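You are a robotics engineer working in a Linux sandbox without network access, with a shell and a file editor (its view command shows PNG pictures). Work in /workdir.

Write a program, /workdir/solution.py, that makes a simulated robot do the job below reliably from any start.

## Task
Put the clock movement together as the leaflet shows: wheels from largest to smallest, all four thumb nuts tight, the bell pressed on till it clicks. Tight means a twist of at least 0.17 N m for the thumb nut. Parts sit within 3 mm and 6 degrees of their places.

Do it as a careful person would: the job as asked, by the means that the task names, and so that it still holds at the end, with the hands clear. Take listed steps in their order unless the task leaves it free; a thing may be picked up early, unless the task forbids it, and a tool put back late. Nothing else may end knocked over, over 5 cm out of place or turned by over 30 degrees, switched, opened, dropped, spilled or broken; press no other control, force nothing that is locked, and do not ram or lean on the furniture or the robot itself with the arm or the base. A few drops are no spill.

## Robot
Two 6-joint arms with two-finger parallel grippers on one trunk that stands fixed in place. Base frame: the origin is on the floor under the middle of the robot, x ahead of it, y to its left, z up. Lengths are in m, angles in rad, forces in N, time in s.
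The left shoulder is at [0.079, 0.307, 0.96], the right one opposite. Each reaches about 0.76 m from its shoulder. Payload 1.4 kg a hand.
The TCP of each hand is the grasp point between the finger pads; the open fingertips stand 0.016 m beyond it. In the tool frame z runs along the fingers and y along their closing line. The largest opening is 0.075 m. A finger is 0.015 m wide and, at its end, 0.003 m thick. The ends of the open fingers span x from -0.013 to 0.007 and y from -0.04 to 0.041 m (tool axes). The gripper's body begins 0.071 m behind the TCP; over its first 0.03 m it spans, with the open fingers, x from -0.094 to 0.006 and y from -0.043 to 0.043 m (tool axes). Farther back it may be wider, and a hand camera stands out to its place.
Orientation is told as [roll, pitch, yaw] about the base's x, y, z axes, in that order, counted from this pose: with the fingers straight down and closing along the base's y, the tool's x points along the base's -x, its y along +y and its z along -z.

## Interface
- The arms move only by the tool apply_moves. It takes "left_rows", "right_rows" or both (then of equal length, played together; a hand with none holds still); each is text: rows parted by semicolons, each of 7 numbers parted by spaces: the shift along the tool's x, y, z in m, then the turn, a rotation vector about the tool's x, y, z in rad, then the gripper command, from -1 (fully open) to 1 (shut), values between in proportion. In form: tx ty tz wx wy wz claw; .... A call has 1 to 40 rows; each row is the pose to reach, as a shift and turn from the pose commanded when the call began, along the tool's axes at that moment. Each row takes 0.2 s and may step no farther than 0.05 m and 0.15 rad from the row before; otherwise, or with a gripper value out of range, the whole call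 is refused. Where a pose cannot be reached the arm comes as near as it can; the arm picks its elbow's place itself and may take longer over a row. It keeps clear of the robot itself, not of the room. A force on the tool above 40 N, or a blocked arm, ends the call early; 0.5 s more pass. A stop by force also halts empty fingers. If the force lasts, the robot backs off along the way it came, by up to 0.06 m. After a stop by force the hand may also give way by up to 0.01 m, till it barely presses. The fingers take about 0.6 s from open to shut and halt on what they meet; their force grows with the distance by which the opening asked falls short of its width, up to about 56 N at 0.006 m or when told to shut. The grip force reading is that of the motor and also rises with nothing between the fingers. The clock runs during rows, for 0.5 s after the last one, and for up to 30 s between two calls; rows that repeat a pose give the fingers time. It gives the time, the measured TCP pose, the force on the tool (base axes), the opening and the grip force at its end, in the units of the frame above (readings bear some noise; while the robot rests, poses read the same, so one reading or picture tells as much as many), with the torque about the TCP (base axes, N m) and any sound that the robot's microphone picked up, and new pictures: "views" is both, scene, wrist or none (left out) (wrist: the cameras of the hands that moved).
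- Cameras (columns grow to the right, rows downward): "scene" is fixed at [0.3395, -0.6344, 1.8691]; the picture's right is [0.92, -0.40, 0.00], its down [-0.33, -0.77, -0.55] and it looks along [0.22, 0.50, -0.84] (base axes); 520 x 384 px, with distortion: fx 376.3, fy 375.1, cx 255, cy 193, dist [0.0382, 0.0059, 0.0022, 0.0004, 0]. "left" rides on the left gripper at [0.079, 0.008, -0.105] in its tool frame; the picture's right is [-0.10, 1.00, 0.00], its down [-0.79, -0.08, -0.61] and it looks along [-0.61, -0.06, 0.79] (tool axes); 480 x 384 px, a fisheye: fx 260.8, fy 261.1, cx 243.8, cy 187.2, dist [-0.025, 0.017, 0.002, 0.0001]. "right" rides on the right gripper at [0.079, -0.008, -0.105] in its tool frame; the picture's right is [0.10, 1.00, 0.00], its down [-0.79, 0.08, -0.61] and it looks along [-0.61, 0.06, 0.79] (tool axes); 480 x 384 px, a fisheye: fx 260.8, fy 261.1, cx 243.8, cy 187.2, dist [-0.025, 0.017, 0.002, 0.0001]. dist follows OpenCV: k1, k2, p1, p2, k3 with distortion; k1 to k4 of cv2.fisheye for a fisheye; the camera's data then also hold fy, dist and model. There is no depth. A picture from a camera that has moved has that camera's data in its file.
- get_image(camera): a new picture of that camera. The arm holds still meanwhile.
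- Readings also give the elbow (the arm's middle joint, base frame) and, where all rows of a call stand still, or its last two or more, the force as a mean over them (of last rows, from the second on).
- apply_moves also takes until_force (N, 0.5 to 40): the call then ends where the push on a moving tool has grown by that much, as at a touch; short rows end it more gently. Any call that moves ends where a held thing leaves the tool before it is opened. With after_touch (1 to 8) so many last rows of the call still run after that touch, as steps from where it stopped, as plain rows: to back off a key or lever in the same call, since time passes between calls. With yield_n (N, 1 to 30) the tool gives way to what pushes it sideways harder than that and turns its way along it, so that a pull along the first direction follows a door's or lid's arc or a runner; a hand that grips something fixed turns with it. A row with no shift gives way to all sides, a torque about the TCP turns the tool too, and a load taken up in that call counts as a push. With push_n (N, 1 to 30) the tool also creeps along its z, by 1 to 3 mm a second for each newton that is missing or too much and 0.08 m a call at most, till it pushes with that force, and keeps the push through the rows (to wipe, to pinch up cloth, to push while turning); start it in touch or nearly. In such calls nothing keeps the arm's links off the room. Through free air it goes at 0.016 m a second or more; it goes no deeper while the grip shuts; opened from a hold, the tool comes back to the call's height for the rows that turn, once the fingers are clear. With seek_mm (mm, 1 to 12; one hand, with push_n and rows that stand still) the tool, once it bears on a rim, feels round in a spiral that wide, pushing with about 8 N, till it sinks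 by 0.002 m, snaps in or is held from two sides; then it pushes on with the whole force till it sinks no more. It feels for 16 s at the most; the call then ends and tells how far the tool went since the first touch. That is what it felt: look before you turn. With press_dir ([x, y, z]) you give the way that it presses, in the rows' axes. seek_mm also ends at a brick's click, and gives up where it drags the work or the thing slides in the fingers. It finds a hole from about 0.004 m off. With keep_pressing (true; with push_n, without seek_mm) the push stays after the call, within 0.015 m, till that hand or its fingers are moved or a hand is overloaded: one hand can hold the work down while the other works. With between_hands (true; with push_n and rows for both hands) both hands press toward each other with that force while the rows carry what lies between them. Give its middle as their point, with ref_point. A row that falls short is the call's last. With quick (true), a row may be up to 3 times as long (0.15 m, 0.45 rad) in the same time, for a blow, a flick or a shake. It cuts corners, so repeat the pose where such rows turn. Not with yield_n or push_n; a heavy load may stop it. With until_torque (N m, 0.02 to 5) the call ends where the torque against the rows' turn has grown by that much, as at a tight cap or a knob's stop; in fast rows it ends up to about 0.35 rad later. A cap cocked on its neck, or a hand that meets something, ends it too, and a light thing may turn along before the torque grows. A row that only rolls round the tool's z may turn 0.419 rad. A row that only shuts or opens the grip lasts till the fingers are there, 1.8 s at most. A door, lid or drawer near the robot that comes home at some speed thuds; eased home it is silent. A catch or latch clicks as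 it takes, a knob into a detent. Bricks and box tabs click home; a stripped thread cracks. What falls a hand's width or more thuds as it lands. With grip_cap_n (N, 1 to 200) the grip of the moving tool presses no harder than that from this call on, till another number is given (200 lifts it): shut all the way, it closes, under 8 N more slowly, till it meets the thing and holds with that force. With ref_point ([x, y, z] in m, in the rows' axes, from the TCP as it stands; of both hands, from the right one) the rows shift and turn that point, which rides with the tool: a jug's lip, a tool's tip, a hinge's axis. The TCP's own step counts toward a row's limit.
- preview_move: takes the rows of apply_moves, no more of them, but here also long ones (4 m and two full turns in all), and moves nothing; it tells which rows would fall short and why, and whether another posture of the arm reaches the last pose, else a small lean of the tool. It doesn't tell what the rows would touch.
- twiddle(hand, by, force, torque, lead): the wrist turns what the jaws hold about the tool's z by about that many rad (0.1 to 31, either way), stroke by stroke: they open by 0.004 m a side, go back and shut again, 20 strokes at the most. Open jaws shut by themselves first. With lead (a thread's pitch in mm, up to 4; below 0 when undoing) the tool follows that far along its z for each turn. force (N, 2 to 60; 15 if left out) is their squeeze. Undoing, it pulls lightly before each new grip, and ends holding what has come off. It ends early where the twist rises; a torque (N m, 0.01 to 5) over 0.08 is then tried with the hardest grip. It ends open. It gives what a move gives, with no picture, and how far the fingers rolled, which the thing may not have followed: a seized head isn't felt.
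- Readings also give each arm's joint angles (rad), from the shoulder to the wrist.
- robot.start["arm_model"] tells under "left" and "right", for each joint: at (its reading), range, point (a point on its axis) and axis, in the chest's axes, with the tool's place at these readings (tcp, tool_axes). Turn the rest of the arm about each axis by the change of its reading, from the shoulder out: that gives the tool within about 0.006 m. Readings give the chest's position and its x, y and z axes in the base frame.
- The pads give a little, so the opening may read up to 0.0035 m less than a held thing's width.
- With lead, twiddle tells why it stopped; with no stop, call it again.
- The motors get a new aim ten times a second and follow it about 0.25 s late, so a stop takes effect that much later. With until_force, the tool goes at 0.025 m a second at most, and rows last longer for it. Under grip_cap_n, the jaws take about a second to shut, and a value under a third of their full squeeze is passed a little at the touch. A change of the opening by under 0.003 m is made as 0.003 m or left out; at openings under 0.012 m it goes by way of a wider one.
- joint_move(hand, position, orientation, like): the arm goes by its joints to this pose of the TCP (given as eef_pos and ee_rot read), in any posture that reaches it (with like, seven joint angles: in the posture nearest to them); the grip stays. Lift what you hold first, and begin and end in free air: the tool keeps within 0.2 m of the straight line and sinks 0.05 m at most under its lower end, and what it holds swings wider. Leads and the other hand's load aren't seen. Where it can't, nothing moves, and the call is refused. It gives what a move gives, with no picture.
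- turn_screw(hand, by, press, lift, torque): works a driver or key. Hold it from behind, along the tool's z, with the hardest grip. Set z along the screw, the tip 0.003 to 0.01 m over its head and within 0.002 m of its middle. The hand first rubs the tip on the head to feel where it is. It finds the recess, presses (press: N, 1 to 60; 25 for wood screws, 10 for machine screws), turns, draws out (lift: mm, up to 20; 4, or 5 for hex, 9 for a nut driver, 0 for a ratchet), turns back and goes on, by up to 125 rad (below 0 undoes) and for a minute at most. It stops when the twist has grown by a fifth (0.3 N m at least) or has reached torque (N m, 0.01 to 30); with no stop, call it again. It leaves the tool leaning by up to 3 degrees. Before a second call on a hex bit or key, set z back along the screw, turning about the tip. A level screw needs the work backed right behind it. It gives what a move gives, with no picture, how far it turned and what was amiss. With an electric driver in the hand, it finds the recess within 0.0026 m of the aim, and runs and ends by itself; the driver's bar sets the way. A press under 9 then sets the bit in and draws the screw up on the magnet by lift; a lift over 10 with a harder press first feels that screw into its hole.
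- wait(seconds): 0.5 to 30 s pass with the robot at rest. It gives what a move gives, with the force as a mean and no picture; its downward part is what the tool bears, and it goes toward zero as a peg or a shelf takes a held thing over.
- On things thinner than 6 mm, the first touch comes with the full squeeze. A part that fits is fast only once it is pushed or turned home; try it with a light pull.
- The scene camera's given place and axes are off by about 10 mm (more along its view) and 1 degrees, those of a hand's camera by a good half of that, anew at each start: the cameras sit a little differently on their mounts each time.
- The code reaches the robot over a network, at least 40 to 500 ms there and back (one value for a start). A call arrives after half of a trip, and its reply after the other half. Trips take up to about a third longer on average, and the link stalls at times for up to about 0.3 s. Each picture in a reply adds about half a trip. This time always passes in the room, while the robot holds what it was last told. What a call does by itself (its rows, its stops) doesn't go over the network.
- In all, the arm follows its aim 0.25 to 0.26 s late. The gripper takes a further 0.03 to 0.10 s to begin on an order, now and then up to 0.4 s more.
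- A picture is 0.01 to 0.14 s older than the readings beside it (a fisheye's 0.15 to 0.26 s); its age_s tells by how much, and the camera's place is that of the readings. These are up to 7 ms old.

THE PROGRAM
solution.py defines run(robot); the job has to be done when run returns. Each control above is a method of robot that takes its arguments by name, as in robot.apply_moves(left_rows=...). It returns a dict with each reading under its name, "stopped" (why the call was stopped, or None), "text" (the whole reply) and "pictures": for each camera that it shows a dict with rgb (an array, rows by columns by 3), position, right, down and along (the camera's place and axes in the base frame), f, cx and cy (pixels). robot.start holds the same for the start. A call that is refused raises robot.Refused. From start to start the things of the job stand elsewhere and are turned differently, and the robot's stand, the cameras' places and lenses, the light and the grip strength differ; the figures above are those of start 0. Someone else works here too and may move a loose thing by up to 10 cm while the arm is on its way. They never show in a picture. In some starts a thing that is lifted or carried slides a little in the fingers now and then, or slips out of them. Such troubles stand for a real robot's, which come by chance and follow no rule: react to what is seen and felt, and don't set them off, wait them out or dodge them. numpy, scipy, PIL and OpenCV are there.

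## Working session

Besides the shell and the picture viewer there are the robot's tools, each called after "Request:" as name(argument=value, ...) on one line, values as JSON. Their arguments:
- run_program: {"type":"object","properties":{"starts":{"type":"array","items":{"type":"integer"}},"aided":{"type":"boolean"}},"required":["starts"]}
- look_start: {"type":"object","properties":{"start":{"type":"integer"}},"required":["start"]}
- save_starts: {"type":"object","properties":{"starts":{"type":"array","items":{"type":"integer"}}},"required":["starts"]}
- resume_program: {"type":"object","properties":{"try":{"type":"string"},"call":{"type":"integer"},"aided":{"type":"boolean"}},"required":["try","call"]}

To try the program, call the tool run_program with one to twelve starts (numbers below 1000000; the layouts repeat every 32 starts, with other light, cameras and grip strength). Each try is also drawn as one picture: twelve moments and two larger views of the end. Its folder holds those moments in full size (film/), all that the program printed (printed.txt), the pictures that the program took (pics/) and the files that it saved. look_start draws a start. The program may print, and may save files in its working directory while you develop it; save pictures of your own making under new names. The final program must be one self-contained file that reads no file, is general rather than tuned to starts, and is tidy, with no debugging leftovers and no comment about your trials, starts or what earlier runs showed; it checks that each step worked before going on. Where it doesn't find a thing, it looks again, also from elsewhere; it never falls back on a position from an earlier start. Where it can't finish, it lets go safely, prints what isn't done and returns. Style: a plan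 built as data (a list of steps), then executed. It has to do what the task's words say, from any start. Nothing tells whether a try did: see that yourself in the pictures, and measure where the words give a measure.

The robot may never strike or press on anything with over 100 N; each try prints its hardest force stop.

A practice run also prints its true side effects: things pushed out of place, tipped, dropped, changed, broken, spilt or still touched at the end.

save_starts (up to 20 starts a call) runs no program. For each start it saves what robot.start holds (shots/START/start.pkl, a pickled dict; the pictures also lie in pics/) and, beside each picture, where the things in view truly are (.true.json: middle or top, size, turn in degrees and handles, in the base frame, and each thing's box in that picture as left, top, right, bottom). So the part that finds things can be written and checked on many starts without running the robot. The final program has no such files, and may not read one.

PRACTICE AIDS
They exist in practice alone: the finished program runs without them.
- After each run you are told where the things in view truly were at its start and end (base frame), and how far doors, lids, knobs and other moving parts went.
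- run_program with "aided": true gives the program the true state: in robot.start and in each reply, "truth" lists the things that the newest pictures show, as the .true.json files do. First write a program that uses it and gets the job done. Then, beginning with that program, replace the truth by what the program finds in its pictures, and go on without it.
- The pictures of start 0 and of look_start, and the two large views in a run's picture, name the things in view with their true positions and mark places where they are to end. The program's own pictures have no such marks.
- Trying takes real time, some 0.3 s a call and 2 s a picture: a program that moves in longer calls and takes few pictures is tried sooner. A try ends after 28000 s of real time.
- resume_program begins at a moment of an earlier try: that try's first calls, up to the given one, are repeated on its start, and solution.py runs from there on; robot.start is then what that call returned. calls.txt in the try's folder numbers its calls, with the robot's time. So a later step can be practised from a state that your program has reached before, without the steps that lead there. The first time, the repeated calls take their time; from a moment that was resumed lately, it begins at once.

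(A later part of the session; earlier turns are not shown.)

Request:
resume_program(try="026_start181", call=700, aided=true)

```text
start 181: the program ran to its end; ended at 2990 s after 327 calls; force stops 0; side effects: none; picture: runs/029_start181/film.png
truly, at the start (base frame, m): clock back plate middle [0.46, 0.086, 0.803], turned -2.0 degrees; spring barrel middle [0.562, 0.359, 0.788], turned -77.0 degrees; large wheel middle [0.544, 0.434, 0.788], turned -77.0 degrees; middle wheel middle [0.578, 0.288, 0.788], turned -77.0 degrees; small wheel middle [0.593, 0.227, 0.788], turned -77.0 degrees; blued pillar middle [0.483, 0.399, 0.789], turned -77.0 degrees; blued pillar middle [0.495, 0.345, 0.789], turned -77.0 degrees; blued pillar middle [0.508, 0.29, 0.789], turned -77.0 degrees; blued pillar middle [0.521, 0.236, 0.789], turned -77.0 degrees; clock front plate middle [0.566, -0.109, 0.776], turned -103.0 degrees; thumb nut middle [0.564, -0.302, 0.767], turned 103.0 degrees; thumb nut middle [0.385, -0.354, 0.767], turned -134.0 degrees; thumb nut middle [0.45, -0.287, 0.767], turned -131.0 degrees; thumb nut middle [0.455, -0.201, 0.767], turned -94.0 degrees; copper bell middle [0.378, -0.248, 0.774], turned 54.0 degrees; plate rest middle [0.438, -0.105, 0.765], turned -90.0 degrees
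truly, at the end (base frame, m): clock back plate middle [0.417, 0.034, 0.803], turned 12.0 degrees; spring barrel middle [0.383, 0.024, 0.811], turned -124.0 degrees; large wheel middle [0.411, 0.043, 0.811], turned -12.0 degrees; middle wheel middle [0.437, 0.028, 0.811], turned 60.0 degrees; small wheel middle [0.454, 0.049, 0.811], turned -170.0 degrees; blued pillar middle [0.35, 0.06, 0.812], turned -128.0 degrees; blued pillar middle [0.367, -0.019, 0.812], turned -127.0 degrees; blued pillar middle [0.484, 0.007, 0.812], turned -102.0 degrees; clock front plate middle [0.417, 0.033, 0.849], turned -168.0 degrees; thumb nut middle [0.484, 0.007, 0.843], turned 123.0 degrees; thumb nut middle [0.385, -0.354, 0.767], turned -134.0 degrees; thumb nut middle [0.45, -0.287, 0.767], turned -131.0 degrees; thumb nut middle [0.467, 0.085, 0.843], turned -74.0 degrees; copper bell middle [0.378, -0.248, 0.774], turned 54.0 degrees; green baize board middle [0.533, 0.325, 0.772], turned -76.0 degrees; desk fan vanes middle [0.653, -0.6, 1.025], turned to 0.0 degrees (shut 0.0, open 180.0)
truly, parts that move: top desk drawer slides from 0 (shut) to 351 (open) mm: 0 at the start, 0 to 0 on the way, 0 at the end; sewing drawer number two slides from 0 (shut) to 133 (open) mm: 0 at the start, 0 to 0 on the way, 0 at the end; sewing drawer number six slides from 0 (shut) to 133 (open) mm: 0 at the start, 0 to 0 on the way, 0 at the end; sewing drawer number seven slides from 0 (shut) to 133 (open) mm: 0 at the start, 0 to 0 on the way, 0 at the end; sewing drawer number eleven slides from 0 (shut) to 133 (open) mm: 0 at the start, 0 to 0 on the way, 0 at the end; sewing drawer number one slides from 0 (shut) to 133 (open) mm: 0 at the start, 0 to 0 on the way, 0 at the end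; sewing drawer number ten slides from 0 (shut) to 133 (open) mm: 0 at the start, 0 to 0 on the way, 0 at the end; sewing drawer number eight slides from 0 (shut) to 133 (open) mm: 0 at the start, 0 to 0 on the way, 0 at the end
Trouble with "screw thumb nut 2 tight": the left arm was stopped (stopped in row 4 (left hand): the held thing left the tool; the commanded pose is now the measured one)
The clock movement is put together.
```

```bash
cd /workdir; grep -v "^    look\|stroke\|centre\|aim\|SINK" runs/029_start181/log.txt | cut -c1-150 | head -50; rm -rf src_030; cp -r src src_030; cat src/[0-9]*.py > solution.py; python -m py_compile solution.py; grep -n "open(\|pickle\|truth" solution.py; df -h /workdir | tail -1
```

```text
STEP 13 4 t1965 real4 screw thumb nut 2 tight
  LOOKFOR 4 thumb nut
  fallen? 7 3 True est [357.4 123.9 763. ] tilt 180 yaw 0
  FOUND 7 est [357.4 123.9 763. ] tilt 180 yaw 0 
  MOTTLE 12 0.19
  ROLL 13 est [357.8 121.8 763. ] tilt 180 yaw 0 
  PICK 13 thumb nut left t45 take-31 give-68 c123.4 [357.8 121.8 763. ]
  picked 43 open 22.0 pinch [ 0.   0.  11.6] true [-56. 106.  40.] tilt 179 yaw -57.0 est [-59.9 106.7  42. ]
  SETDOWN 43 [415.8 278.8 760. ]
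  rolled 53 est [415.  279.1 760. ] tilt 95 yaw 111 true [405. 275. 772.] tilt 90
  LOOKFOR 53 thumb nut
  fallen? 56 3 False est [415.  279.1 760. ] tilt 0 yaw 0
  fallen? 69 15 True est [411.6 277.5 758.7] tilt 90 yaw 17
  FOUND 69 est [411.6 277.5 758.7] tilt 90 yaw 17 true [405. 275. 772.] tilt 90
  ROLL 69 est [411.6 277.5 758.7] tilt 90 yaw 17 true [405. 275. 772.] tilt 90
  PICK 69 thumb nut left t-20 take17 give-82 c40.4 [411.6 277.5 758.7]
  picked 83 open 13.6 pinch [-0.8  0.  12. ] true [ 34. 241.  26.] tilt 89 yaw -167.0 est [ 30.  241.3  28.2]
  SETDOWN 83 [430.6 188.7 760. ]
  rolled 95 est [432.  187.3 760. ] tilt 24 yaw -81 true [417. 184. 772.] tilt 90
  LOOKFOR 95 thumb nut
  fallen? 98 3 True est [429.9 189.9 761.4] tilt 90 yaw 11
  FOUND 98 est [429.9 189.9 761.4] tilt 90 yaw 11 true [417. 184. 772.] tilt 90
  ROLL 98 est [429.9 189.9 761.4] tilt 90 yaw 11 true [417. 184. 772.] tilt 90
  PICK 98 thumb nut left t-15 take11 give-82 c42.9 [429.9 189.9 761.4]
  picked 109 open 22.2 pinch [-0.6  0.  11.9] true [ 27. 152.  27.] tilt 92 yaw -82.0 est [ 26.  150.7  35.1]
  SETDOWN 109 [430.6 188.8 760. ]
  !! 110 apply_moves stopped in row 4 (left hand): the held thing left the tool; the commanded pose is now the measured one None
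PRINT 110 Trouble with "screw thumb nut 2 tight": the left arm was stopped (stopped in row 4 (left hand): the held thing left the tool; the commanded 
  LOOKFOR 114 thumb nut
  fallen? 117 3 True est [402.2 184.4 762.5] tilt 90 yaw -157
  FOUND 117 est [402.2 184.4 762.5] tilt 90 yaw -157 true [393. 180. 772.] tilt 90
  ROLL 117 est [402.2 184.4 762.5] tilt 90 yaw -157 true [393. 180. 772.] tilt 90
  PICK 117 thumb nut right t45 take23 give-97 c31.8 [402.2 184.4 762.5]
  picked 134 open 22.4 pinch [-2.2  0.  11.6] true [  0. 140.  12.] tilt 87 yaw -62.0 est [ -0.3 139.8  14.3]
  SETDOWN 134 [ 475.6 -351.2  760. ]
  rolled 147 est [ 474.5 -351.5  760. ] tilt 10 yaw 83 true [ 461. -356.  767.] tilt 0
  LOOKFOR 147 thumb nut
  fallen? 150 3 True est [ 474.5 -353.4  761.4] tilt 180 yaw 0
  FOUND 150 est [ 474.5 -353.4  761.4] tilt 180 yaw 0 true [ 461. -356.  767.] tilt 0
  MOTTLE 154 0.02
  PICK 155 thumb nut right t17 take-7 give55 c2.8 [ 474.4 -352.6  759.6]
  picked 162 open 22.0 pinch [-1.7  0.  12.6] true [ -46. -388.   32.] tilt 2 yaw -120.0 est [ -46.9 -387.2   31.1]
  SETDOWN 162 [370.5 142.4 760. ]
  PICK 172 thumb nut left t8 take-26 give-27 c4.3 [373.1 145.6 760.2]
  picked 186 open 22.9 pinch [-0.9  0.2 12.2] true [-35. 123.  34.] tilt 2 yaw -57.0 est [-36.2 122.4  35.2]
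  over 217 [-1.   0.6 -0.3] seat [60.  39.4 82. ] true [60. 40. 82.] tilt 0 yaw -51.0 est [59.  40.  81.7]
  lowered 219 [-1.  1.  0.] F [ 3.1 -1.1  1.9] open 22.0 true [60. 40. 82.] tilt 0 yaw -51.0 est [59.  40.4 82. ]
  MOUNTED 222 [-0.5 -0.  -0.3] true [60. 40. 82.] tilt 0 yaw -51.0 est [59.5 39.4 81.7]
  RUN 222 left t8 take43 give-97 c5.5
  !! 290 apply_moves stopped in row 21 (left hand): the torque grew by the amount asked; the commanded pose is now the measured one None
1159:    def open(self, opening):
1837:        arm.open(opening)
2305:        arm.open(nut.width + 0.012)
/dev/vda        252G  4.6G   77G   6% /
```

```bash
cd /workdir/dev; cat s71.py | head -40; cat s33.py | head -30; sed -n 1,22p rp.py
```

```text
"""replay the cases of tmp/cases.pkl through locate"""
from s51 import *
C=pickle.load(open('../tmp/cases.pkl','rb'))
def prep(c):
    run,step,n,ns,name,centre,tilt=C[c];r=R(run);st=[s for j,s in r.states if s['n']<=n][-1];job=setup(r,st)
    ms=[m for m in sorted(r.looks) if m<=n]
    if ms and ms[-1]>st['n']:
        l=r.looks[ms[-1]]
        if len(l['things'])==len(job.things):
            for t,(nm,p,known,_) in zip(job.things,l['things']):
                if t.bearer is None and np.linalg.norm(p[:3,3]-t.place)>.004 and p[2,3]<.775: t.put(None,p,t.doubt(2,.5,.3,1));t.found=known
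        for m in ms[-30:]: getattr(job,r.looks[m]['side']).offsets.value=r.looks[m]['offsets']
    held=[r.looks[m] for m in ms if r.looks[m]['held'] is not None]
    same=[t for t in job.things if t.name==name]
    th=job.things[held[-1]['held']] if held and held[-1]['things'][held[-1]['held']][0]==name else min(same,key=lambda t:np.linalg.norm(t.place-centre))
    was=held[-1]['things'][held[-1]['held']][1][:3,3] if held and held[-1]['things'][held[-1]['held']][0]==name else np.array(centre)+[.03,.03,0]
    th.put(None,upright(*was[:2],BENCH),spread(1,1,1,1));th.lose()
    centre=np.array(centre);near=sorted([(np.linalg.norm(t.place[:2]-centre[:2]),*(t.place[:2]-np.array(x['centre'][:2]))) for t in job.things if t.known and t.bearer is None and t not in (job.chest,job.rest) for i in ns for x in r.truth(i) if x['name']==NM.get(t.name,t.name) and 'centre' in x and np.linalg.norm(t.place[:2]-x['centre'][:2])<.03])
    if near: centre[:2]+=np.median(np.array(near)[:6,1:],0)
    return r,job,th,looks_of(r,job,ns[0],ns[-1]),centre,tilt
def case(c):
    r,job,th,L,centre,tilt=prep(c);t0=time.time();ev=Finder.evidence;E=[]
    def e2(s,t,looks,most=3,trial=False):
        v=ev(s,t,looks,most,trial)
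        if t is th and not trial: E.append((v,np.linalg.norm((t.place-centre)[:2])/MM,getattr(t.shape,'tilt',0)/DEG))
        return v
    Finder.evidence=e2;ok=job.locate(th,L);Finder.evidence=ev
    right=lambda d,t:d<14 and (abs(t-tilt)<20 or th.standing is PILLAR and abs(180-t-tilt)<20)
    d,t=np.linalg.norm((th.place-centre)[:2])/MM,getattr(th.shape,'tilt',0)/DEG
    a=max([e[0] for e in E if right(*e[1:])],default=-1);b=max([e[0] for e in E if e[1]<25 and not right(*e[1:])],default=-1);f=max([e[0] for e in E if e[1]>=25],default=-1)
    print('%2d %s%3d %s %3.0f/%3.0f r%.2f n%.2f f%.2f %2.0fs'%(c,th.name[:3],tilt,'ok ' if ok and right(d,t) else 'BAD' if ok else '---',d,t,a,b,f,time.time()-t0),flush=True)
if __name__=='__main__':
    for c in map(int,sys.argv[1:]):
        try: case(c)
        except Exception as e: print(c,'ERR',repr(e)[:80])
from rp import *
def state(run,k,which=0):
    r=R(run);st=[s for j,s in r.states if j==k][which];job=setup(r,st);allt=None
    return r,st,job
def setup2(run,k):
    r=R(run);st=[s for j,s in r.states if j==k][0];job=Assembler(Fake(r));allt=list(job.things);plan=make_plan(job);job.berth=BERTH;job.belief.restore(st['belief'])
    for t,(b,f) in zip(allt,st['things']): t.bearer=None if b is None else getattr(job,b) if isinstance(b,str) else allt[b];t.found=f
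    for a,d in zip(job.arms,st['arms']): a.__dict__.update(d)
    for f,(j,seat) in zip(plan[1].details[0],st['fit']): f.thing=allt[j];f.seat=seat
    if st['closed']: job.plate.shape=core.MOVEMENT;job.things[:]=[t for t in job.things if t not in (job.front,*job.wheels,*job.pillars)]
    return r,job,plan
def why(job,arm,th,place,wider,rise):
    for tilt in np.arange(8,57,6)*DEG:
        s=''
        for turn in np.arange(-40,41,20)*DEG:
            tool=pinching(place+UP*th.pinch,arm.heading_to(place)+turn,tilt);rm=min(arm.room(tool),arm.room(shifted(tool,UP*rise)))
            pts=job.arm_points(arm,tool,th.width+wider);G={'bench':pts[:,2].min()-BENCH+.003}
            for t in job.things:
                if t.known and t is not th:
                    near=pts[pts[:,2]<BENCH+.13] if t is not job.chest else pts
                    G[t.name]=min(G.get(t.name,9),t.shape.distance(carried(inverse(t.pose),near)).min()-.006*(t is job.chest))
            m=min(G,key=G.get);s+='  %5.2f %3.0f%-6s'%(rm,G[m]/MM,m[:6])
        if ' 0.' in s or '-0.0' in s: print('   t%2.0f'%(tilt/DEG),s)
if __name__=='__main__':
  for run,k in (('020_start124',12),('020_start106',12),('020_start105',15)):
    r,job,plan=setup2(run,k);f=plan[k].details[0];th=f.thing;goal=job.plate.pose@f.seat
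    print(run,th.place/MM,'goal',goal[:3,3]/MM,'chest',job.chest.place/MM,'offs',job.right.offsets.value/DEG,'d %.0f'%(job.right.distance_to(th.place)/MM))
    why(job,job.right,th,th.place,.02,.036)
    for a in job.arms: print('  goal',a.side,'%.0f'%(a.distance_to(goal[:3,3])/MM),[int(t/DEG+.5) for t in TILTS if job.giving(a,th,goal,f.top,t)[0]<math.inf])
    print('  free',len(job.free_poses(th)),job.relay(th,goal,f.top,f.care)[0])
"""replay the looks of a step through the present filter; compare held thing with the truth"""
from rl import *
import core,sys
class Fake:
    Refused=Exception
    def __init__(s,r):
        s.start=dict(r.log[0][2]);s.start['pictures']={k:dict(v) for k,v in s.start['pictures'].items()}
def setup(r,st):
    job=Assembler(Fake(r));allt=list(job.things);job.berth=BERTH;job.belief.restore(st['belief'])
    for t,(b,f) in zip(allt,st['things']): t.bearer=None if b is None else getattr(job,b) if isinstance(b,str) else allt[b];t.found=f
    for a,d in zip(job.arms,st['arms']): a.__dict__.update(d)
    if st['closed']: job.plate.shape=core.MOVEMENT;job.things[:]=[t for t in job.things if t not in (job.front,*job.wheels,*job.pillars)]
    return job
def feed(r,job,n):
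    l=r.looks[n];arm=getattr(job,l['side']);m=n
    while 'time' not in r.log[m][2] or l['side']+'_eef_pos' not in r.log[m][2]: m-=1
    o=dict(r.log[m][2]);o['pictures']={l['side']:r.data(n,l['side'])};arm.read(o);return arm
def rel(r,n,job,th):
    T=r.truth(n);P=[t for t in T if t['name']=='clock back plate'];L=[t for t in T if t['name']==NM.get(th.name,th.name)]
    if not P or not L: return None
    t=min(L,key=lambda t:np.linalg.norm(th.place+UP*.01-t['centre']));P=P[0]
    h={'thumb nut':.007,'pillar':.021,'bell':.014}.get(th.name,.02);mid=carried(th.pose,UP*h)
```

```bash
cd /workdir; cat src/[0-9]*.py | cmp - solution.py && echo same; wc solution.py; ls src src_030; python -m py_compile solution.py && echo ok; ls runs | tail -5
```

```text
same
  2483  15018 125896 solution.py
src:
10_math.py
20_shapes.py
30_vision.py
40_belief.py
45_sight.py
50_arm.py
55_find.py
60_bench.py
65_stance.py
70_handle.py
72_right.py
75_slide.py
78_assemble.py
80_plan.py

src_030:
10_math.py
20_shapes.py
30_vision.py
40_belief.py
45_sight.py
50_arm.py
55_find.py
60_bench.py
65_stance.py
70_handle.py
72_right.py
75_slide.py
78_assemble.py
80_plan.py
ok
026_start187
026_start190
027_start181
028_start181
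029_start181
```

Request:
run_program(starts=[3200,3201])

```text
start 3200: the program ran to its end; ended at 3394 s after 1343 calls; force stops 0; side effects: none; picture: runs/030_start3200/film.png
truly, at the start (base frame, m): clock back plate middle [0.481, -0.107, 0.803], turned -97.0 degrees; spring barrel middle [0.542, 0.166, 0.788], turned -82.0 degrees; large wheel middle [0.532, 0.242, 0.788], turned -82.0 degrees; middle wheel middle [0.552, 0.094, 0.788], turned -82.0 degrees; small wheel middle [0.56, 0.031, 0.788], turned -82.0 degrees; blued pillar middle [0.467, 0.214, 0.789], turned -82.0 degrees; blued pillar middle [0.475, 0.158, 0.789], turned -82.0 degrees; blued pillar middle [0.482, 0.103, 0.789], turned -82.0 degrees; blued pillar middle [0.489, 0.047, 0.789], turned -82.0 degrees; clock front plate middle [0.473, -0.311, 0.786], turned -77.0 degrees; thumb nut middle [0.669, -0.17, 0.767], turned 143.0 degrees; thumb nut middle [0.535, -0.441, 0.767], turned 88.0 degrees; thumb nut middle [0.643, -0.503, 0.767], turned 34.0 degrees; thumb nut middle [0.591, -0.149, 0.767], turned 58.0 degrees; copper bell middle [0.665, -0.417, 0.774], turned -54.0 degrees; plate rest middle [0.488, -0.305, 0.765], turned -90.0 degrees
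truly, at the end (base frame, m): clock back plate middle [0.455, -0.091, 0.803], turned -84.0 degrees; spring barrel middle [0.449, -0.055, 0.811], turned -110.0 degrees; large wheel middle [0.465, -0.085, 0.811], turned -122.0 degrees; middle wheel middle [0.447, -0.11, 0.811], turned -42.0 degrees; small wheel middle [0.466, -0.129, 0.811], turned -104.0 degrees; blued pillar middle [0.409, -0.036, 0.812], turned -114.0 degrees; blued pillar middle [0.422, -0.155, 0.812], turned -119.0 degrees; blued pillar middle [0.488, -0.027, 0.812], turned -98.0 degrees; blued pillar middle [0.502, -0.146, 0.812], turned -138.0 degrees; clock front plate middle [0.456, -0.091, 0.849], turned -84.0 degrees; thumb nut middle [0.501, -0.146, 0.843], turned -164.0 degrees; thumb nut middle [0.408, -0.036, 0.843], turned -145.0 degrees; thumb nut middle [0.488, -0.027, 0.843], turned 165.0 degrees; thumb nut middle [0.422, -0.155, 0.843], turned 108.0 degrees; copper bell middle [0.456, -0.091, 0.859], turned -35.0 degrees; plate rest middle [0.488, -0.305, 0.765], turned -90.0 degrees
truly, parts that move: sewing drawer number eight slides from 0 (shut) to 133 (open) mm: 0 at the start, 0 to 0 on the way, 0 at the end; sewing drawer number three slides from 0 (shut) to 133 (open) mm: 0 at the start, 0 to 0 on the way, 0 at the end; sewing drawer number ten slides from 0 (shut) to 133 (open) mm: 0 at the start, 0 to 0 on the way, 0 at the end; sewing drawer number five slides from 0 (shut) to 133 (open) mm: 0 at the start, 0 to 0 on the way, 0 at the end; sewing drawer number nine slides from 0 (shut) to 133 (open) mm: 0 at the start, 0 to 0 on the way, 0 at the end; sewing drawer number four slides from 0 (shut) to 133 (open) mm: 0 at the start, 0 to 0 on the way, 0 at the end
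Trouble with "put the middle wheel on its pin": the middle wheel is not where it was
Trouble with "put pillar 1 on its stud": the right arm was stopped (stopped in row 5 (right hand): the held thing left the tool; the commanded pose is now the measured one)
Trouble with "screw thumb nut 1 tight": the fingers did not close on the thumb nut as they should
Trouble with "screw thumb nut 1 tight": the thumb nut is not where it was
The clock movement is put together.

start 3201: the program ran to its end; ended at 2574 s after 893 calls; force stops 0; side effects: none; picture: runs/030_start3201/film.png
truly, at the start (base frame, m): clock back plate middle [0.375, 0.026, 0.803], turned -91.0 degrees; spring barrel middle [0.456, 0.327, 0.788], turned -84.0 degrees; large wheel middle [0.448, 0.404, 0.788], turned -84.0 degrees; middle wheel middle [0.464, 0.254, 0.788], turned -84.0 degrees; small wheel middle [0.471, 0.192, 0.788], turned -84.0 degrees; blued pillar middle [0.382, 0.376, 0.789], turned -84.0 degrees; blued pillar middle [0.388, 0.32, 0.789], turned -84.0 degrees; blued pillar middle [0.395, 0.265, 0.789], turned -84.0 degrees; blued pillar middle [0.401, 0.209, 0.789], turned -84.0 degrees; clock front plate middle [0.376, -0.16, 0.786], turned -97.0 degrees; thumb nut middle [0.478, -0.172, 0.767], turned 0.0 degrees; thumb nut middle [0.468, -0.416, 0.767], turned -141.0 degrees; thumb nut middle [0.339, -0.278, 0.767], turned -91.0 degrees; thumb nut middle [0.476, -0.304, 0.767], turned -90.0 degrees; copper bell middle [0.525, -0.074, 0.774], turned 27.0 degrees; plate rest middle [0.376, -0.16, 0.765], turned -97.0 degrees
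truly, at the end (base frame, m): clock back plate middle [0.375, 0.027, 0.803], turned -91.0 degrees; spring barrel middle [0.374, 0.064, 0.811], turned -125.0 degrees; large wheel middle [0.386, 0.031, 0.811], turned -170.0 degrees; middle wheel middle [0.365, 0.009, 0.811], turned -40.0 degrees; small wheel middle [0.381, -0.012, 0.811], turned -114.0 degrees; blued pillar middle [0.414, -0.033, 0.812], turned -118.0 degrees; blued pillar middle [0.417, 0.086, 0.812], turned -100.0 degrees; clock front plate middle [0.376, 0.028, 0.849], turned -91.0 degrees; thumb nut middle [0.417, 0.086, 0.843], turned 9.0 degrees; thumb nut middle [0.414, -0.034, 0.843], turned -24.0 degrees; thumb nut middle [0.334, -0.032, 0.843], turned 13.0 degrees; thumb nut middle [0.337, 0.088, 0.843], turned -52.0 degrees; copper bell middle [0.376, 0.028, 0.859], turned 47.0 degrees; green baize board middle [0.427, 0.296, 0.772], turned -83.0 degrees; plate rest middle [0.376, -0.16, 0.765], turned -97.0 degrees; desk fan vanes middle [0.603, -0.65, 1.025], turned to 0.0 degrees (shut 0.0, open 180.0)
truly, parts that move: sewing drawer number ten slides from 0 (shut) to 133 (open) mm: 0 at the start, 0 to 0 on the way, 0 at the end; sewing drawer number seven slides from 0 (shut) to 133 (open) mm: 0 at the start, 0 to 0 on the way, 0 at the end; sewing drawer number five slides from 0 (shut) to 133 (open) mm: 0 at the start, 0 to 0 on the way, 0 at the end; sewing drawer number eight slides from 0 (shut) to 133 (open) mm: 0 at the start, 0 to 0 on the way, 0 at the end; desk fan vanes turns from 0 (shut) to 180 (open) degrees: 0 at the start, 0 to 0 on the way, 0 at the end
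The clock movement is put together.
```

View /workdir/runs/030_start3200/film.png

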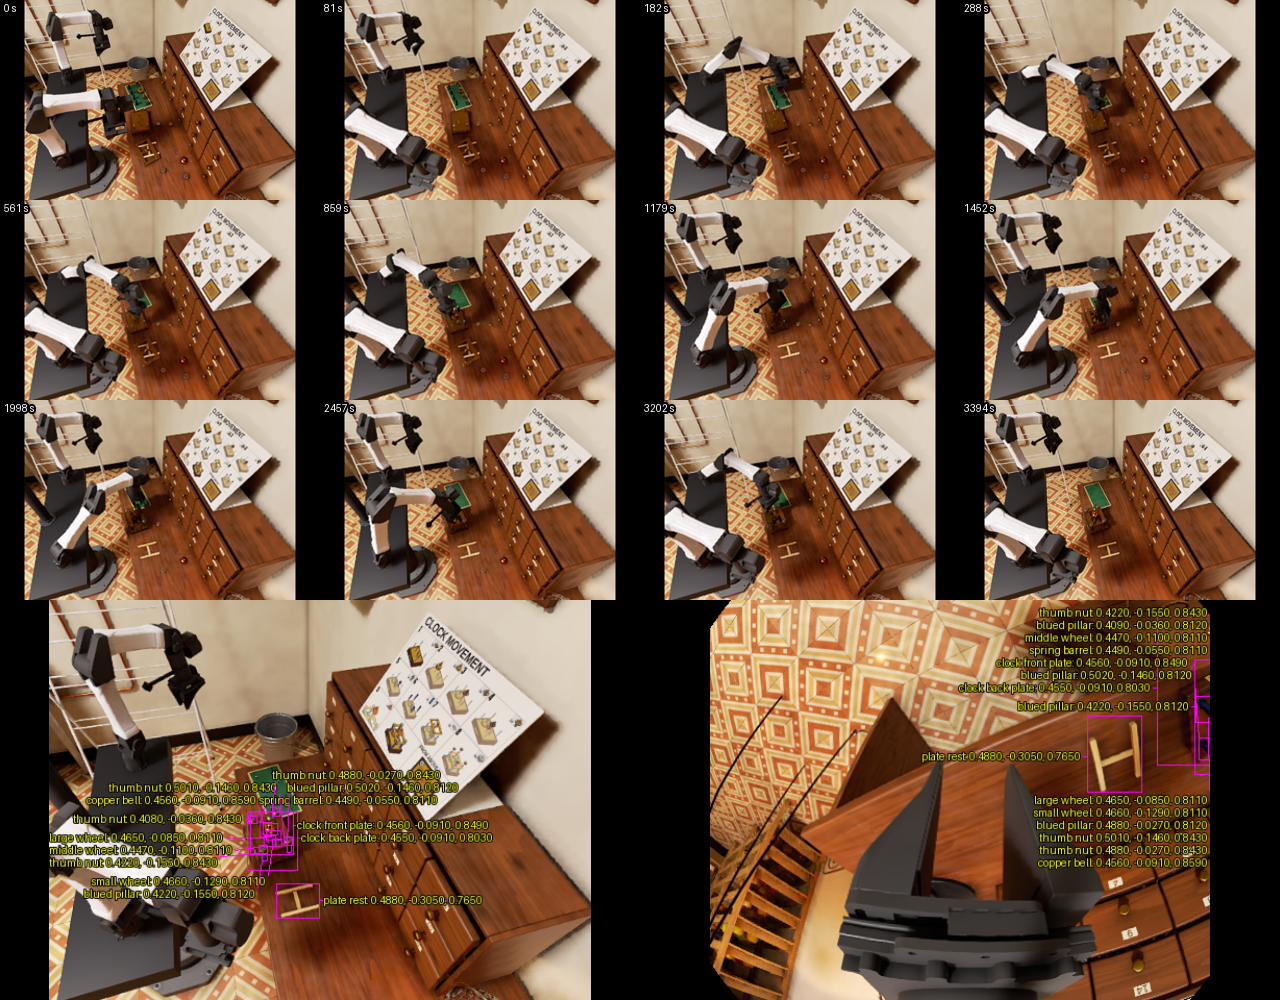

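```bash
cd /workdir; ls runs/030_start3200 runs/030_start3200/film; ls runs/030_start3200/pics | wc -l; head -30 runs/030_start3200/calls.txt; cat runs/030_start3200/printed.txt
```

```text
runs/030_start3200:
calls.txt
film
film.png
pics
printed.txt
solution.py

runs/030_start3200/film:
00_0s.png
01_81s.png
02_182s.png
03_288s.png
04_561s.png
05_859s.png
06_1179s.png
07_1452s.png
08_1998s.png
09_2457s.png
10_3202s.png
11_3394s.png
1004
1 0.8 s joint_move
2 0.8 s get_image
3 1.7 s joint_move
4 1.8 s get_image
5 4.4 s apply_moves
6 6.9 s apply_moves
7 12.9 s apply_moves
8 16.3 s apply_moves
9 18.5 s apply_moves
10 20.7 s apply_moves
11 23.0 s apply_moves
12 27.8 s apply_moves
13 33.4 s apply_moves
14 35.4 s apply_moves
15 37.7 s apply_moves
16 39.9 s apply_moves
17 42.1 s apply_moves
18 44.4 s apply_moves
19 46.4 s apply_moves
20 48.6 s apply_moves
21 81.4 s apply_moves
22 88.4 s apply_moves
23 92.3 s apply_moves
24 95.0 s apply_moves
25 97.6 s apply_moves
26 101.1 s apply_moves
27 104.4 s apply_moves
28 107.6 s apply_moves
29 109.9 s apply_moves
30 111.9 s apply_moves
Trouble with "put the middle wheel on its pin": the middle wheel is not where it was
Trouble with "put pillar 1 on its stud": the right arm was stopped (stopped in row 5 (right hand): the held thing left the tool; the commanded pose is now the measured one)
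Trouble with "screw thumb nut 1 tight": the fingers did not close on the thumb nut as they should
Trouble with "screw thumb nut 1 tight": the thumb nut is not where it was
The clock movement is put together.
```

Request:
run_program(starts=[3202,3203,3204,3205,3206,3207,3208,3209,3210,3211,3212,3213])

```text
start 3202: the program ran to its end; ended at 2806 s after 1066 calls; force stops 0; side effects: none; picture: runs/031_start3202/film.png
truly, at the start (base frame, m): clock back plate middle [0.603, -0.285, 0.803], turned 72.0 degrees; spring barrel middle [0.51, 0.157, 0.788], turned -92.0 degrees; large wheel middle [0.512, 0.234, 0.788], turned -92.0 degrees; middle wheel middle [0.508, 0.084, 0.788], turned -92.0 degrees; small wheel middle [0.507, 0.021, 0.788], turned -92.0 degrees; blued pillar middle [0.444, 0.216, 0.789], turned -92.0 degrees; blued pillar middle [0.442, 0.16, 0.789], turned -92.0 degrees; blued pillar middle [0.441, 0.104, 0.789], turned -92.0 degrees; blued pillar middle [0.439, 0.048, 0.789], turned -92.0 degrees; clock front plate middle [0.414, -0.305, 0.786], turned 104.0 degrees; thumb nut middle [0.527, -0.545, 0.767], turned 58.0 degrees; thumb nut middle [0.62, -0.485, 0.767], turned 56.0 degrees; thumb nut middle [0.47, -0.51, 0.767], turned 103.0 degrees; thumb nut middle [0.376, -0.45, 0.767], turned 109.0 degrees; copper bell middle [0.452, -0.442, 0.774], turned -145.0 degrees; green baize board middle [0.48, 0.13, 0.772], turned -92.0 degrees
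truly, at the end (base frame, m): clock back plate middle [0.396, -0.111, 0.803], turned 81.0 degrees; spring barrel middle [0.393, -0.147, 0.811], turned -123.0 degrees; large wheel middle [0.385, -0.114, 0.811], turned -134.0 degrees; middle wheel middle [0.409, -0.095, 0.811], turned -174.0 degrees; small wheel middle [0.396, -0.071, 0.811], turned -111.0 degrees; blued pillar middle [0.348, -0.164, 0.812], turned -131.0 degrees; blued pillar middle [0.366, -0.046, 0.812], turned -119.0 degrees; blued pillar middle [0.427, -0.176, 0.812], turned -114.0 degrees; blued pillar middle [0.445, -0.057, 0.812], turned -101.0 degrees; clock front plate middle [0.397, -0.11, 0.849], turned -99.0 degrees; thumb nut middle [0.427, -0.176, 0.843], turned 84.0 degrees; thumb nut middle [0.445, -0.058, 0.843], turned 86.0 degrees; thumb nut middle [0.366, -0.046, 0.843], turned 151.0 degrees; thumb nut middle [0.348, -0.165, 0.843], turned 139.0 degrees; copper bell middle [0.397, -0.11, 0.859], turned -94.0 degrees; plate rest middle [0.365, -0.299, 0.765], turned -27.0 degrees
truly, parts that move: sewing drawer number seven slides from 0 (shut) to 133 (open) mm: 0 at the start, 0 to 0 on the way, 0 at the end; sewing drawer number ten slides from 0 (shut) to 133 (open) mm: 0 at the start, 0 to 0 on the way, 0 at the end; sewing drawer number eight slides from 0 (shut) to 133 (open) mm: 0 at the start, 0 to 0 on the way, 0 at the end; sewing drawer number three slides from 0 (shut) to 133 (open) mm: 0 at the start, 0 to 0 on the way, 0 at the end; sewing drawer number five slides from 0 (shut) to 133 (open) mm: 0 at the start, 0 to 0 on the way, 0 at the end
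Trouble with "put the front plate on": the front plate is not where it was
The clock movement is put together.

start 3203: the program ran to its end; ended at 2756 s after 1053 calls; force stops 0; side effects: none; picture: runs/031_start3203/film.png
truly, at the start (base frame, m): clock back plate middle [0.516, 0.1, 0.803], turned -92.0 degrees; spring barrel middle [0.56, 0.373, 0.788], turned -94.0 degrees; large wheel middle [0.566, 0.45, 0.788], turned -94.0 degrees; middle wheel middle [0.555, 0.301, 0.788], turned -94.0 degrees; small wheel middle [0.55, 0.238, 0.788], turned -94.0 degrees; blued pillar middle [0.497, 0.436, 0.789], turned -94.0 degrees; blued pillar middle [0.493, 0.38, 0.789], turned -94.0 degrees; blued pillar middle [0.488, 0.324, 0.789], turned -94.0 degrees; blued pillar middle [0.484, 0.268, 0.789], turned -94.0 degrees; clock front plate middle [0.659, -0.081, 0.776], turned -88.0 degrees; thumb nut middle [0.628, -0.234, 0.767], turned -132.0 degrees; thumb nut middle [0.489, -0.175, 0.767], turned -3.0 degrees; thumb nut middle [0.55, -0.195, 0.767], turned 107.0 degrees; thumb nut middle [0.417, -0.256, 0.767], turned -116.0 degrees; copper bell middle [0.525, -0.305, 0.774], turned 26.0 degrees; green baize board middle [0.528, 0.348, 0.772], turned -94.0 degrees
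truly, at the end (base frame, m): clock back plate middle [0.44, 0.07, 0.803], turned -90.0 degrees; spring barrel middle [0.438, 0.106, 0.811], turned -131.0 degrees; large wheel middle [0.451, 0.074, 0.811], turned 177.0 degrees; middle wheel middle [0.43, 0.052, 0.811], turned -65.0 degrees; small wheel middle [0.446, 0.031, 0.811], turned -123.0 degrees; blued pillar middle [0.481, 0.13, 0.812], turned -135.0 degrees; blued pillar middle [0.479, 0.009, 0.812], turned -144.0 degrees; blued pillar middle [0.4, 0.01, 0.812], turned -131.0 degrees; clock front plate middle [0.44, 0.07, 0.849], turned -90.0 degrees; thumb nut middle [0.48, 0.13, 0.843], turned -126.0 degrees; thumb nut middle [0.4, 0.13, 0.843], turned -21.0 degrees; thumb nut middle [0.479, 0.01, 0.843], turned 113.0 degrees; thumb nut middle [0.399, 0.01, 0.843], turned -100.0 degrees; copper bell middle [0.44, 0.07, 0.859], turned 71.0 degrees; green baize board middle [0.524, 0.348, 0.772], turned -95.0 degrees
truly, parts that move: sewing drawer number ten slides from 0 (shut) to 133 (open) mm: 0 at the start, 0 to 0 on the way, 0 at the end; desk fan speed dial turns from 0 (shut) to 120 (open) degrees: 0 at the start, 0 to 0 on the way, 0 at the end; sewing drawer number nine slides from 0 (shut) to 133 (open) mm: 0 at the start, 0 to 0 on the way, 0 at the end; sewing drawer number four slides from 0 (shut) to 133 (open) mm: 0 at the start, 0 to 0 on the way, 0 at the end; sewing drawer number eight slides from 0 (shut) to 133 (open) mm: 0 at the start, 0 to 0 on the way, 0 at the end; sewing drawer number three slides from 0 (shut) to 133 (open) mm: 0 at the start, 0 to 0 on the way, 0 at the end
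The clock movement is put together.

start 3204: the program ran to its end; ended at 2734 s after 981 calls; force stops 0; side effects: none; picture: runs/031_start3204/film.png
truly, at the start (base frame, m): clock back plate middle [0.514, -0.123, 0.803], turned 76.0 degrees; spring barrel middle [0.498, 0.16, 0.788], turned -88.0 degrees; large wheel middle [0.495, 0.237, 0.788], turned -88.0 degrees; middle wheel middle [0.501, 0.087, 0.788], turned -88.0 degrees; small wheel middle [0.503, 0.024, 0.788], turned -88.0 degrees; blued pillar middle [0.427, 0.214, 0.789], turned -88.0 degrees; blued pillar middle [0.43, 0.158, 0.789], turned -88.0 degrees; blued pillar middle [0.432, 0.102, 0.789], turned -88.0 degrees; blued pillar middle [0.434, 0.047, 0.789], turned -88.0 degrees; clock front plate middle [0.384, -0.321, 0.786], turned -118.0 degrees; thumb nut middle [0.507, -0.301, 0.767], turned 146.0 degrees; thumb nut middle [0.343, -0.184, 0.767], turned -42.0 degrees; thumb nut middle [0.334, -0.522, 0.767], turned -6.0 degrees; thumb nut middle [0.523, -0.471, 0.767], turned 29.0 degrees; copper bell middle [0.431, -0.456, 0.774], turned -94.0 degrees; plate rest middle [0.384, -0.321, 0.765], turned -118.0 degrees
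truly, at the end (base frame, m): clock back plate middle [0.373, -0.061, 0.803], turned -6.0 degrees; spring barrel middle [0.338, -0.059, 0.811], turned -124.0 degrees; large wheel middle [0.37, -0.05, 0.811], turned -127.0 degrees; middle wheel middle [0.39, -0.072, 0.811], turned -113.0 degrees; small wheel middle [0.413, -0.058, 0.811], turned -89.0 degrees; blued pillar middle [0.31, -0.094, 0.812], turned -101.0 degrees; blued pillar middle [0.318, -0.014, 0.812], turned -119.0 degrees; blued pillar middle [0.429, -0.107, 0.812], turned -110.0 degrees; blued pillar middle [0.438, -0.027, 0.812], turned -96.0 degrees; clock front plate middle [0.374, -0.06, 0.849], turned -6.0 degrees; thumb nut middle [0.429, -0.107, 0.843], turned 162.0 degrees; thumb nut middle [0.31, -0.094, 0.843], turned 38.0 degrees; thumb nut middle [0.318, -0.015, 0.843], turned -135.0 degrees; thumb nut middle [0.437, -0.027, 0.843], turned 69.0 degrees; copper bell middle [0.374, -0.06, 0.859], turned -32.0 degrees; plate rest middle [0.38, -0.321, 0.765], turned -118.0 degrees
truly, parts that move: sewing drawer number seven slides from 0 (shut) to 133 (open) mm: 0 at the start, 0 to 0 on the way, 0 at the end; sewing drawer number eight slides from 0 (shut) to 133 (open) mm: 0 at the start, 0 to 0 on the way, 0 at the end; sewing drawer number ten slides from 0 (shut) to 133 (open) mm: 0 at the start, 0 to 0 on the way, 0 at the end; sewing drawer number five slides from 0 (shut) to 133 (open) mm: 0 at the start, 0 to 0 on the way, 0 at the end; sewing drawer number nine slides from 0 (shut) to 133 (open) mm: 0 at the start, 0 to 0 on the way, 0 at the end
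Trouble with "put pillar 4 on its stud": the pillar has slipped out of the fingers
Trouble with "screw thumb nut 3 tight": the right arm was stopped (stopped in row 5 (right hand): the held thing left the tool; the commanded pose is now the measured one)
The clock movement is put together.

start 3205: the program ran to its end; ended at 3275 s after 1147 calls; force stops 0; side effects: none; picture: runs/031_start3205/film.png
truly, at the start (base frame, m): clock back plate middle [0.534, -0.088, 0.803], turned -87.0 degrees; spring barrel middle [0.517, 0.206, 0.788], turned -75.0 degrees; large wheel middle [0.497, 0.28, 0.788], turned -75.0 degrees; middle wheel middle [0.535, 0.135, 0.788], turned -75.0 degrees; small wheel middle [0.551, 0.074, 0.788], turned -75.0 degrees; blued pillar middle [0.436, 0.243, 0.789], turned -75.0 degrees; blued pillar middle [0.451, 0.189, 0.789], turned -75.0 degrees; blued pillar middle [0.465, 0.135, 0.789], turned -75.0 degrees; blued pillar middle [0.479, 0.081, 0.789], turned -75.0 degrees; clock front plate middle [0.358, -0.178, 0.786], turned -86.0 degrees; thumb nut middle [0.37, -0.319, 0.767], turned -160.0 degrees; thumb nut middle [0.553, -0.276, 0.767], turned -99.0 degrees; thumb nut middle [0.39, -0.393, 0.767], turned 57.0 degrees; thumb nut middle [0.319, -0.067, 0.767], turned 43.0 degrees; copper bell middle [0.458, -0.3, 0.774], turned 150.0 degrees; plate rest middle [0.358, -0.178, 0.765], turned -86.0 degrees
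truly, at the end (base frame, m): clock back plate middle [0.418, -0.05, 0.803], turned -53.0 degrees; spring barrel middle [0.394, -0.022, 0.811], turned -113.0 degrees; large wheel middle [0.424, -0.04, 0.811], turned -104.0 degrees; middle wheel middle [0.421, -0.071, 0.811], turned -84.0 degrees; small wheel middle [0.447, -0.077, 0.811], turned -69.0 degrees; blued pillar middle [0.311, 0.013, 0.781], turned -163.0 degrees; blued pillar middle [0.422, -0.122, 0.812], turned -105.0 degrees; blued pillar middle [0.486, -0.074, 0.812], turned -88.0 degrees; clock front plate middle [0.418, -0.049, 0.849], turned -53.0 degrees; thumb nut middle [0.349, -0.026, 0.843], turned -142.0 degrees; thumb nut middle [0.486, -0.074, 0.843], turned -78.0 degrees; thumb nut middle [0.413, 0.022, 0.843], turned -65.0 degrees; thumb nut middle [0.422, -0.122, 0.843], turned 19.0 degrees; copper bell middle [0.418, -0.049, 0.859], turned 149.0 degrees; plate rest middle [0.354, -0.18, 0.765], turned -85.0 degrees; desk fan vanes middle [0.603, -0.65, 1.025], turned to 0.0 degrees (shut 0.0, open 180.0)
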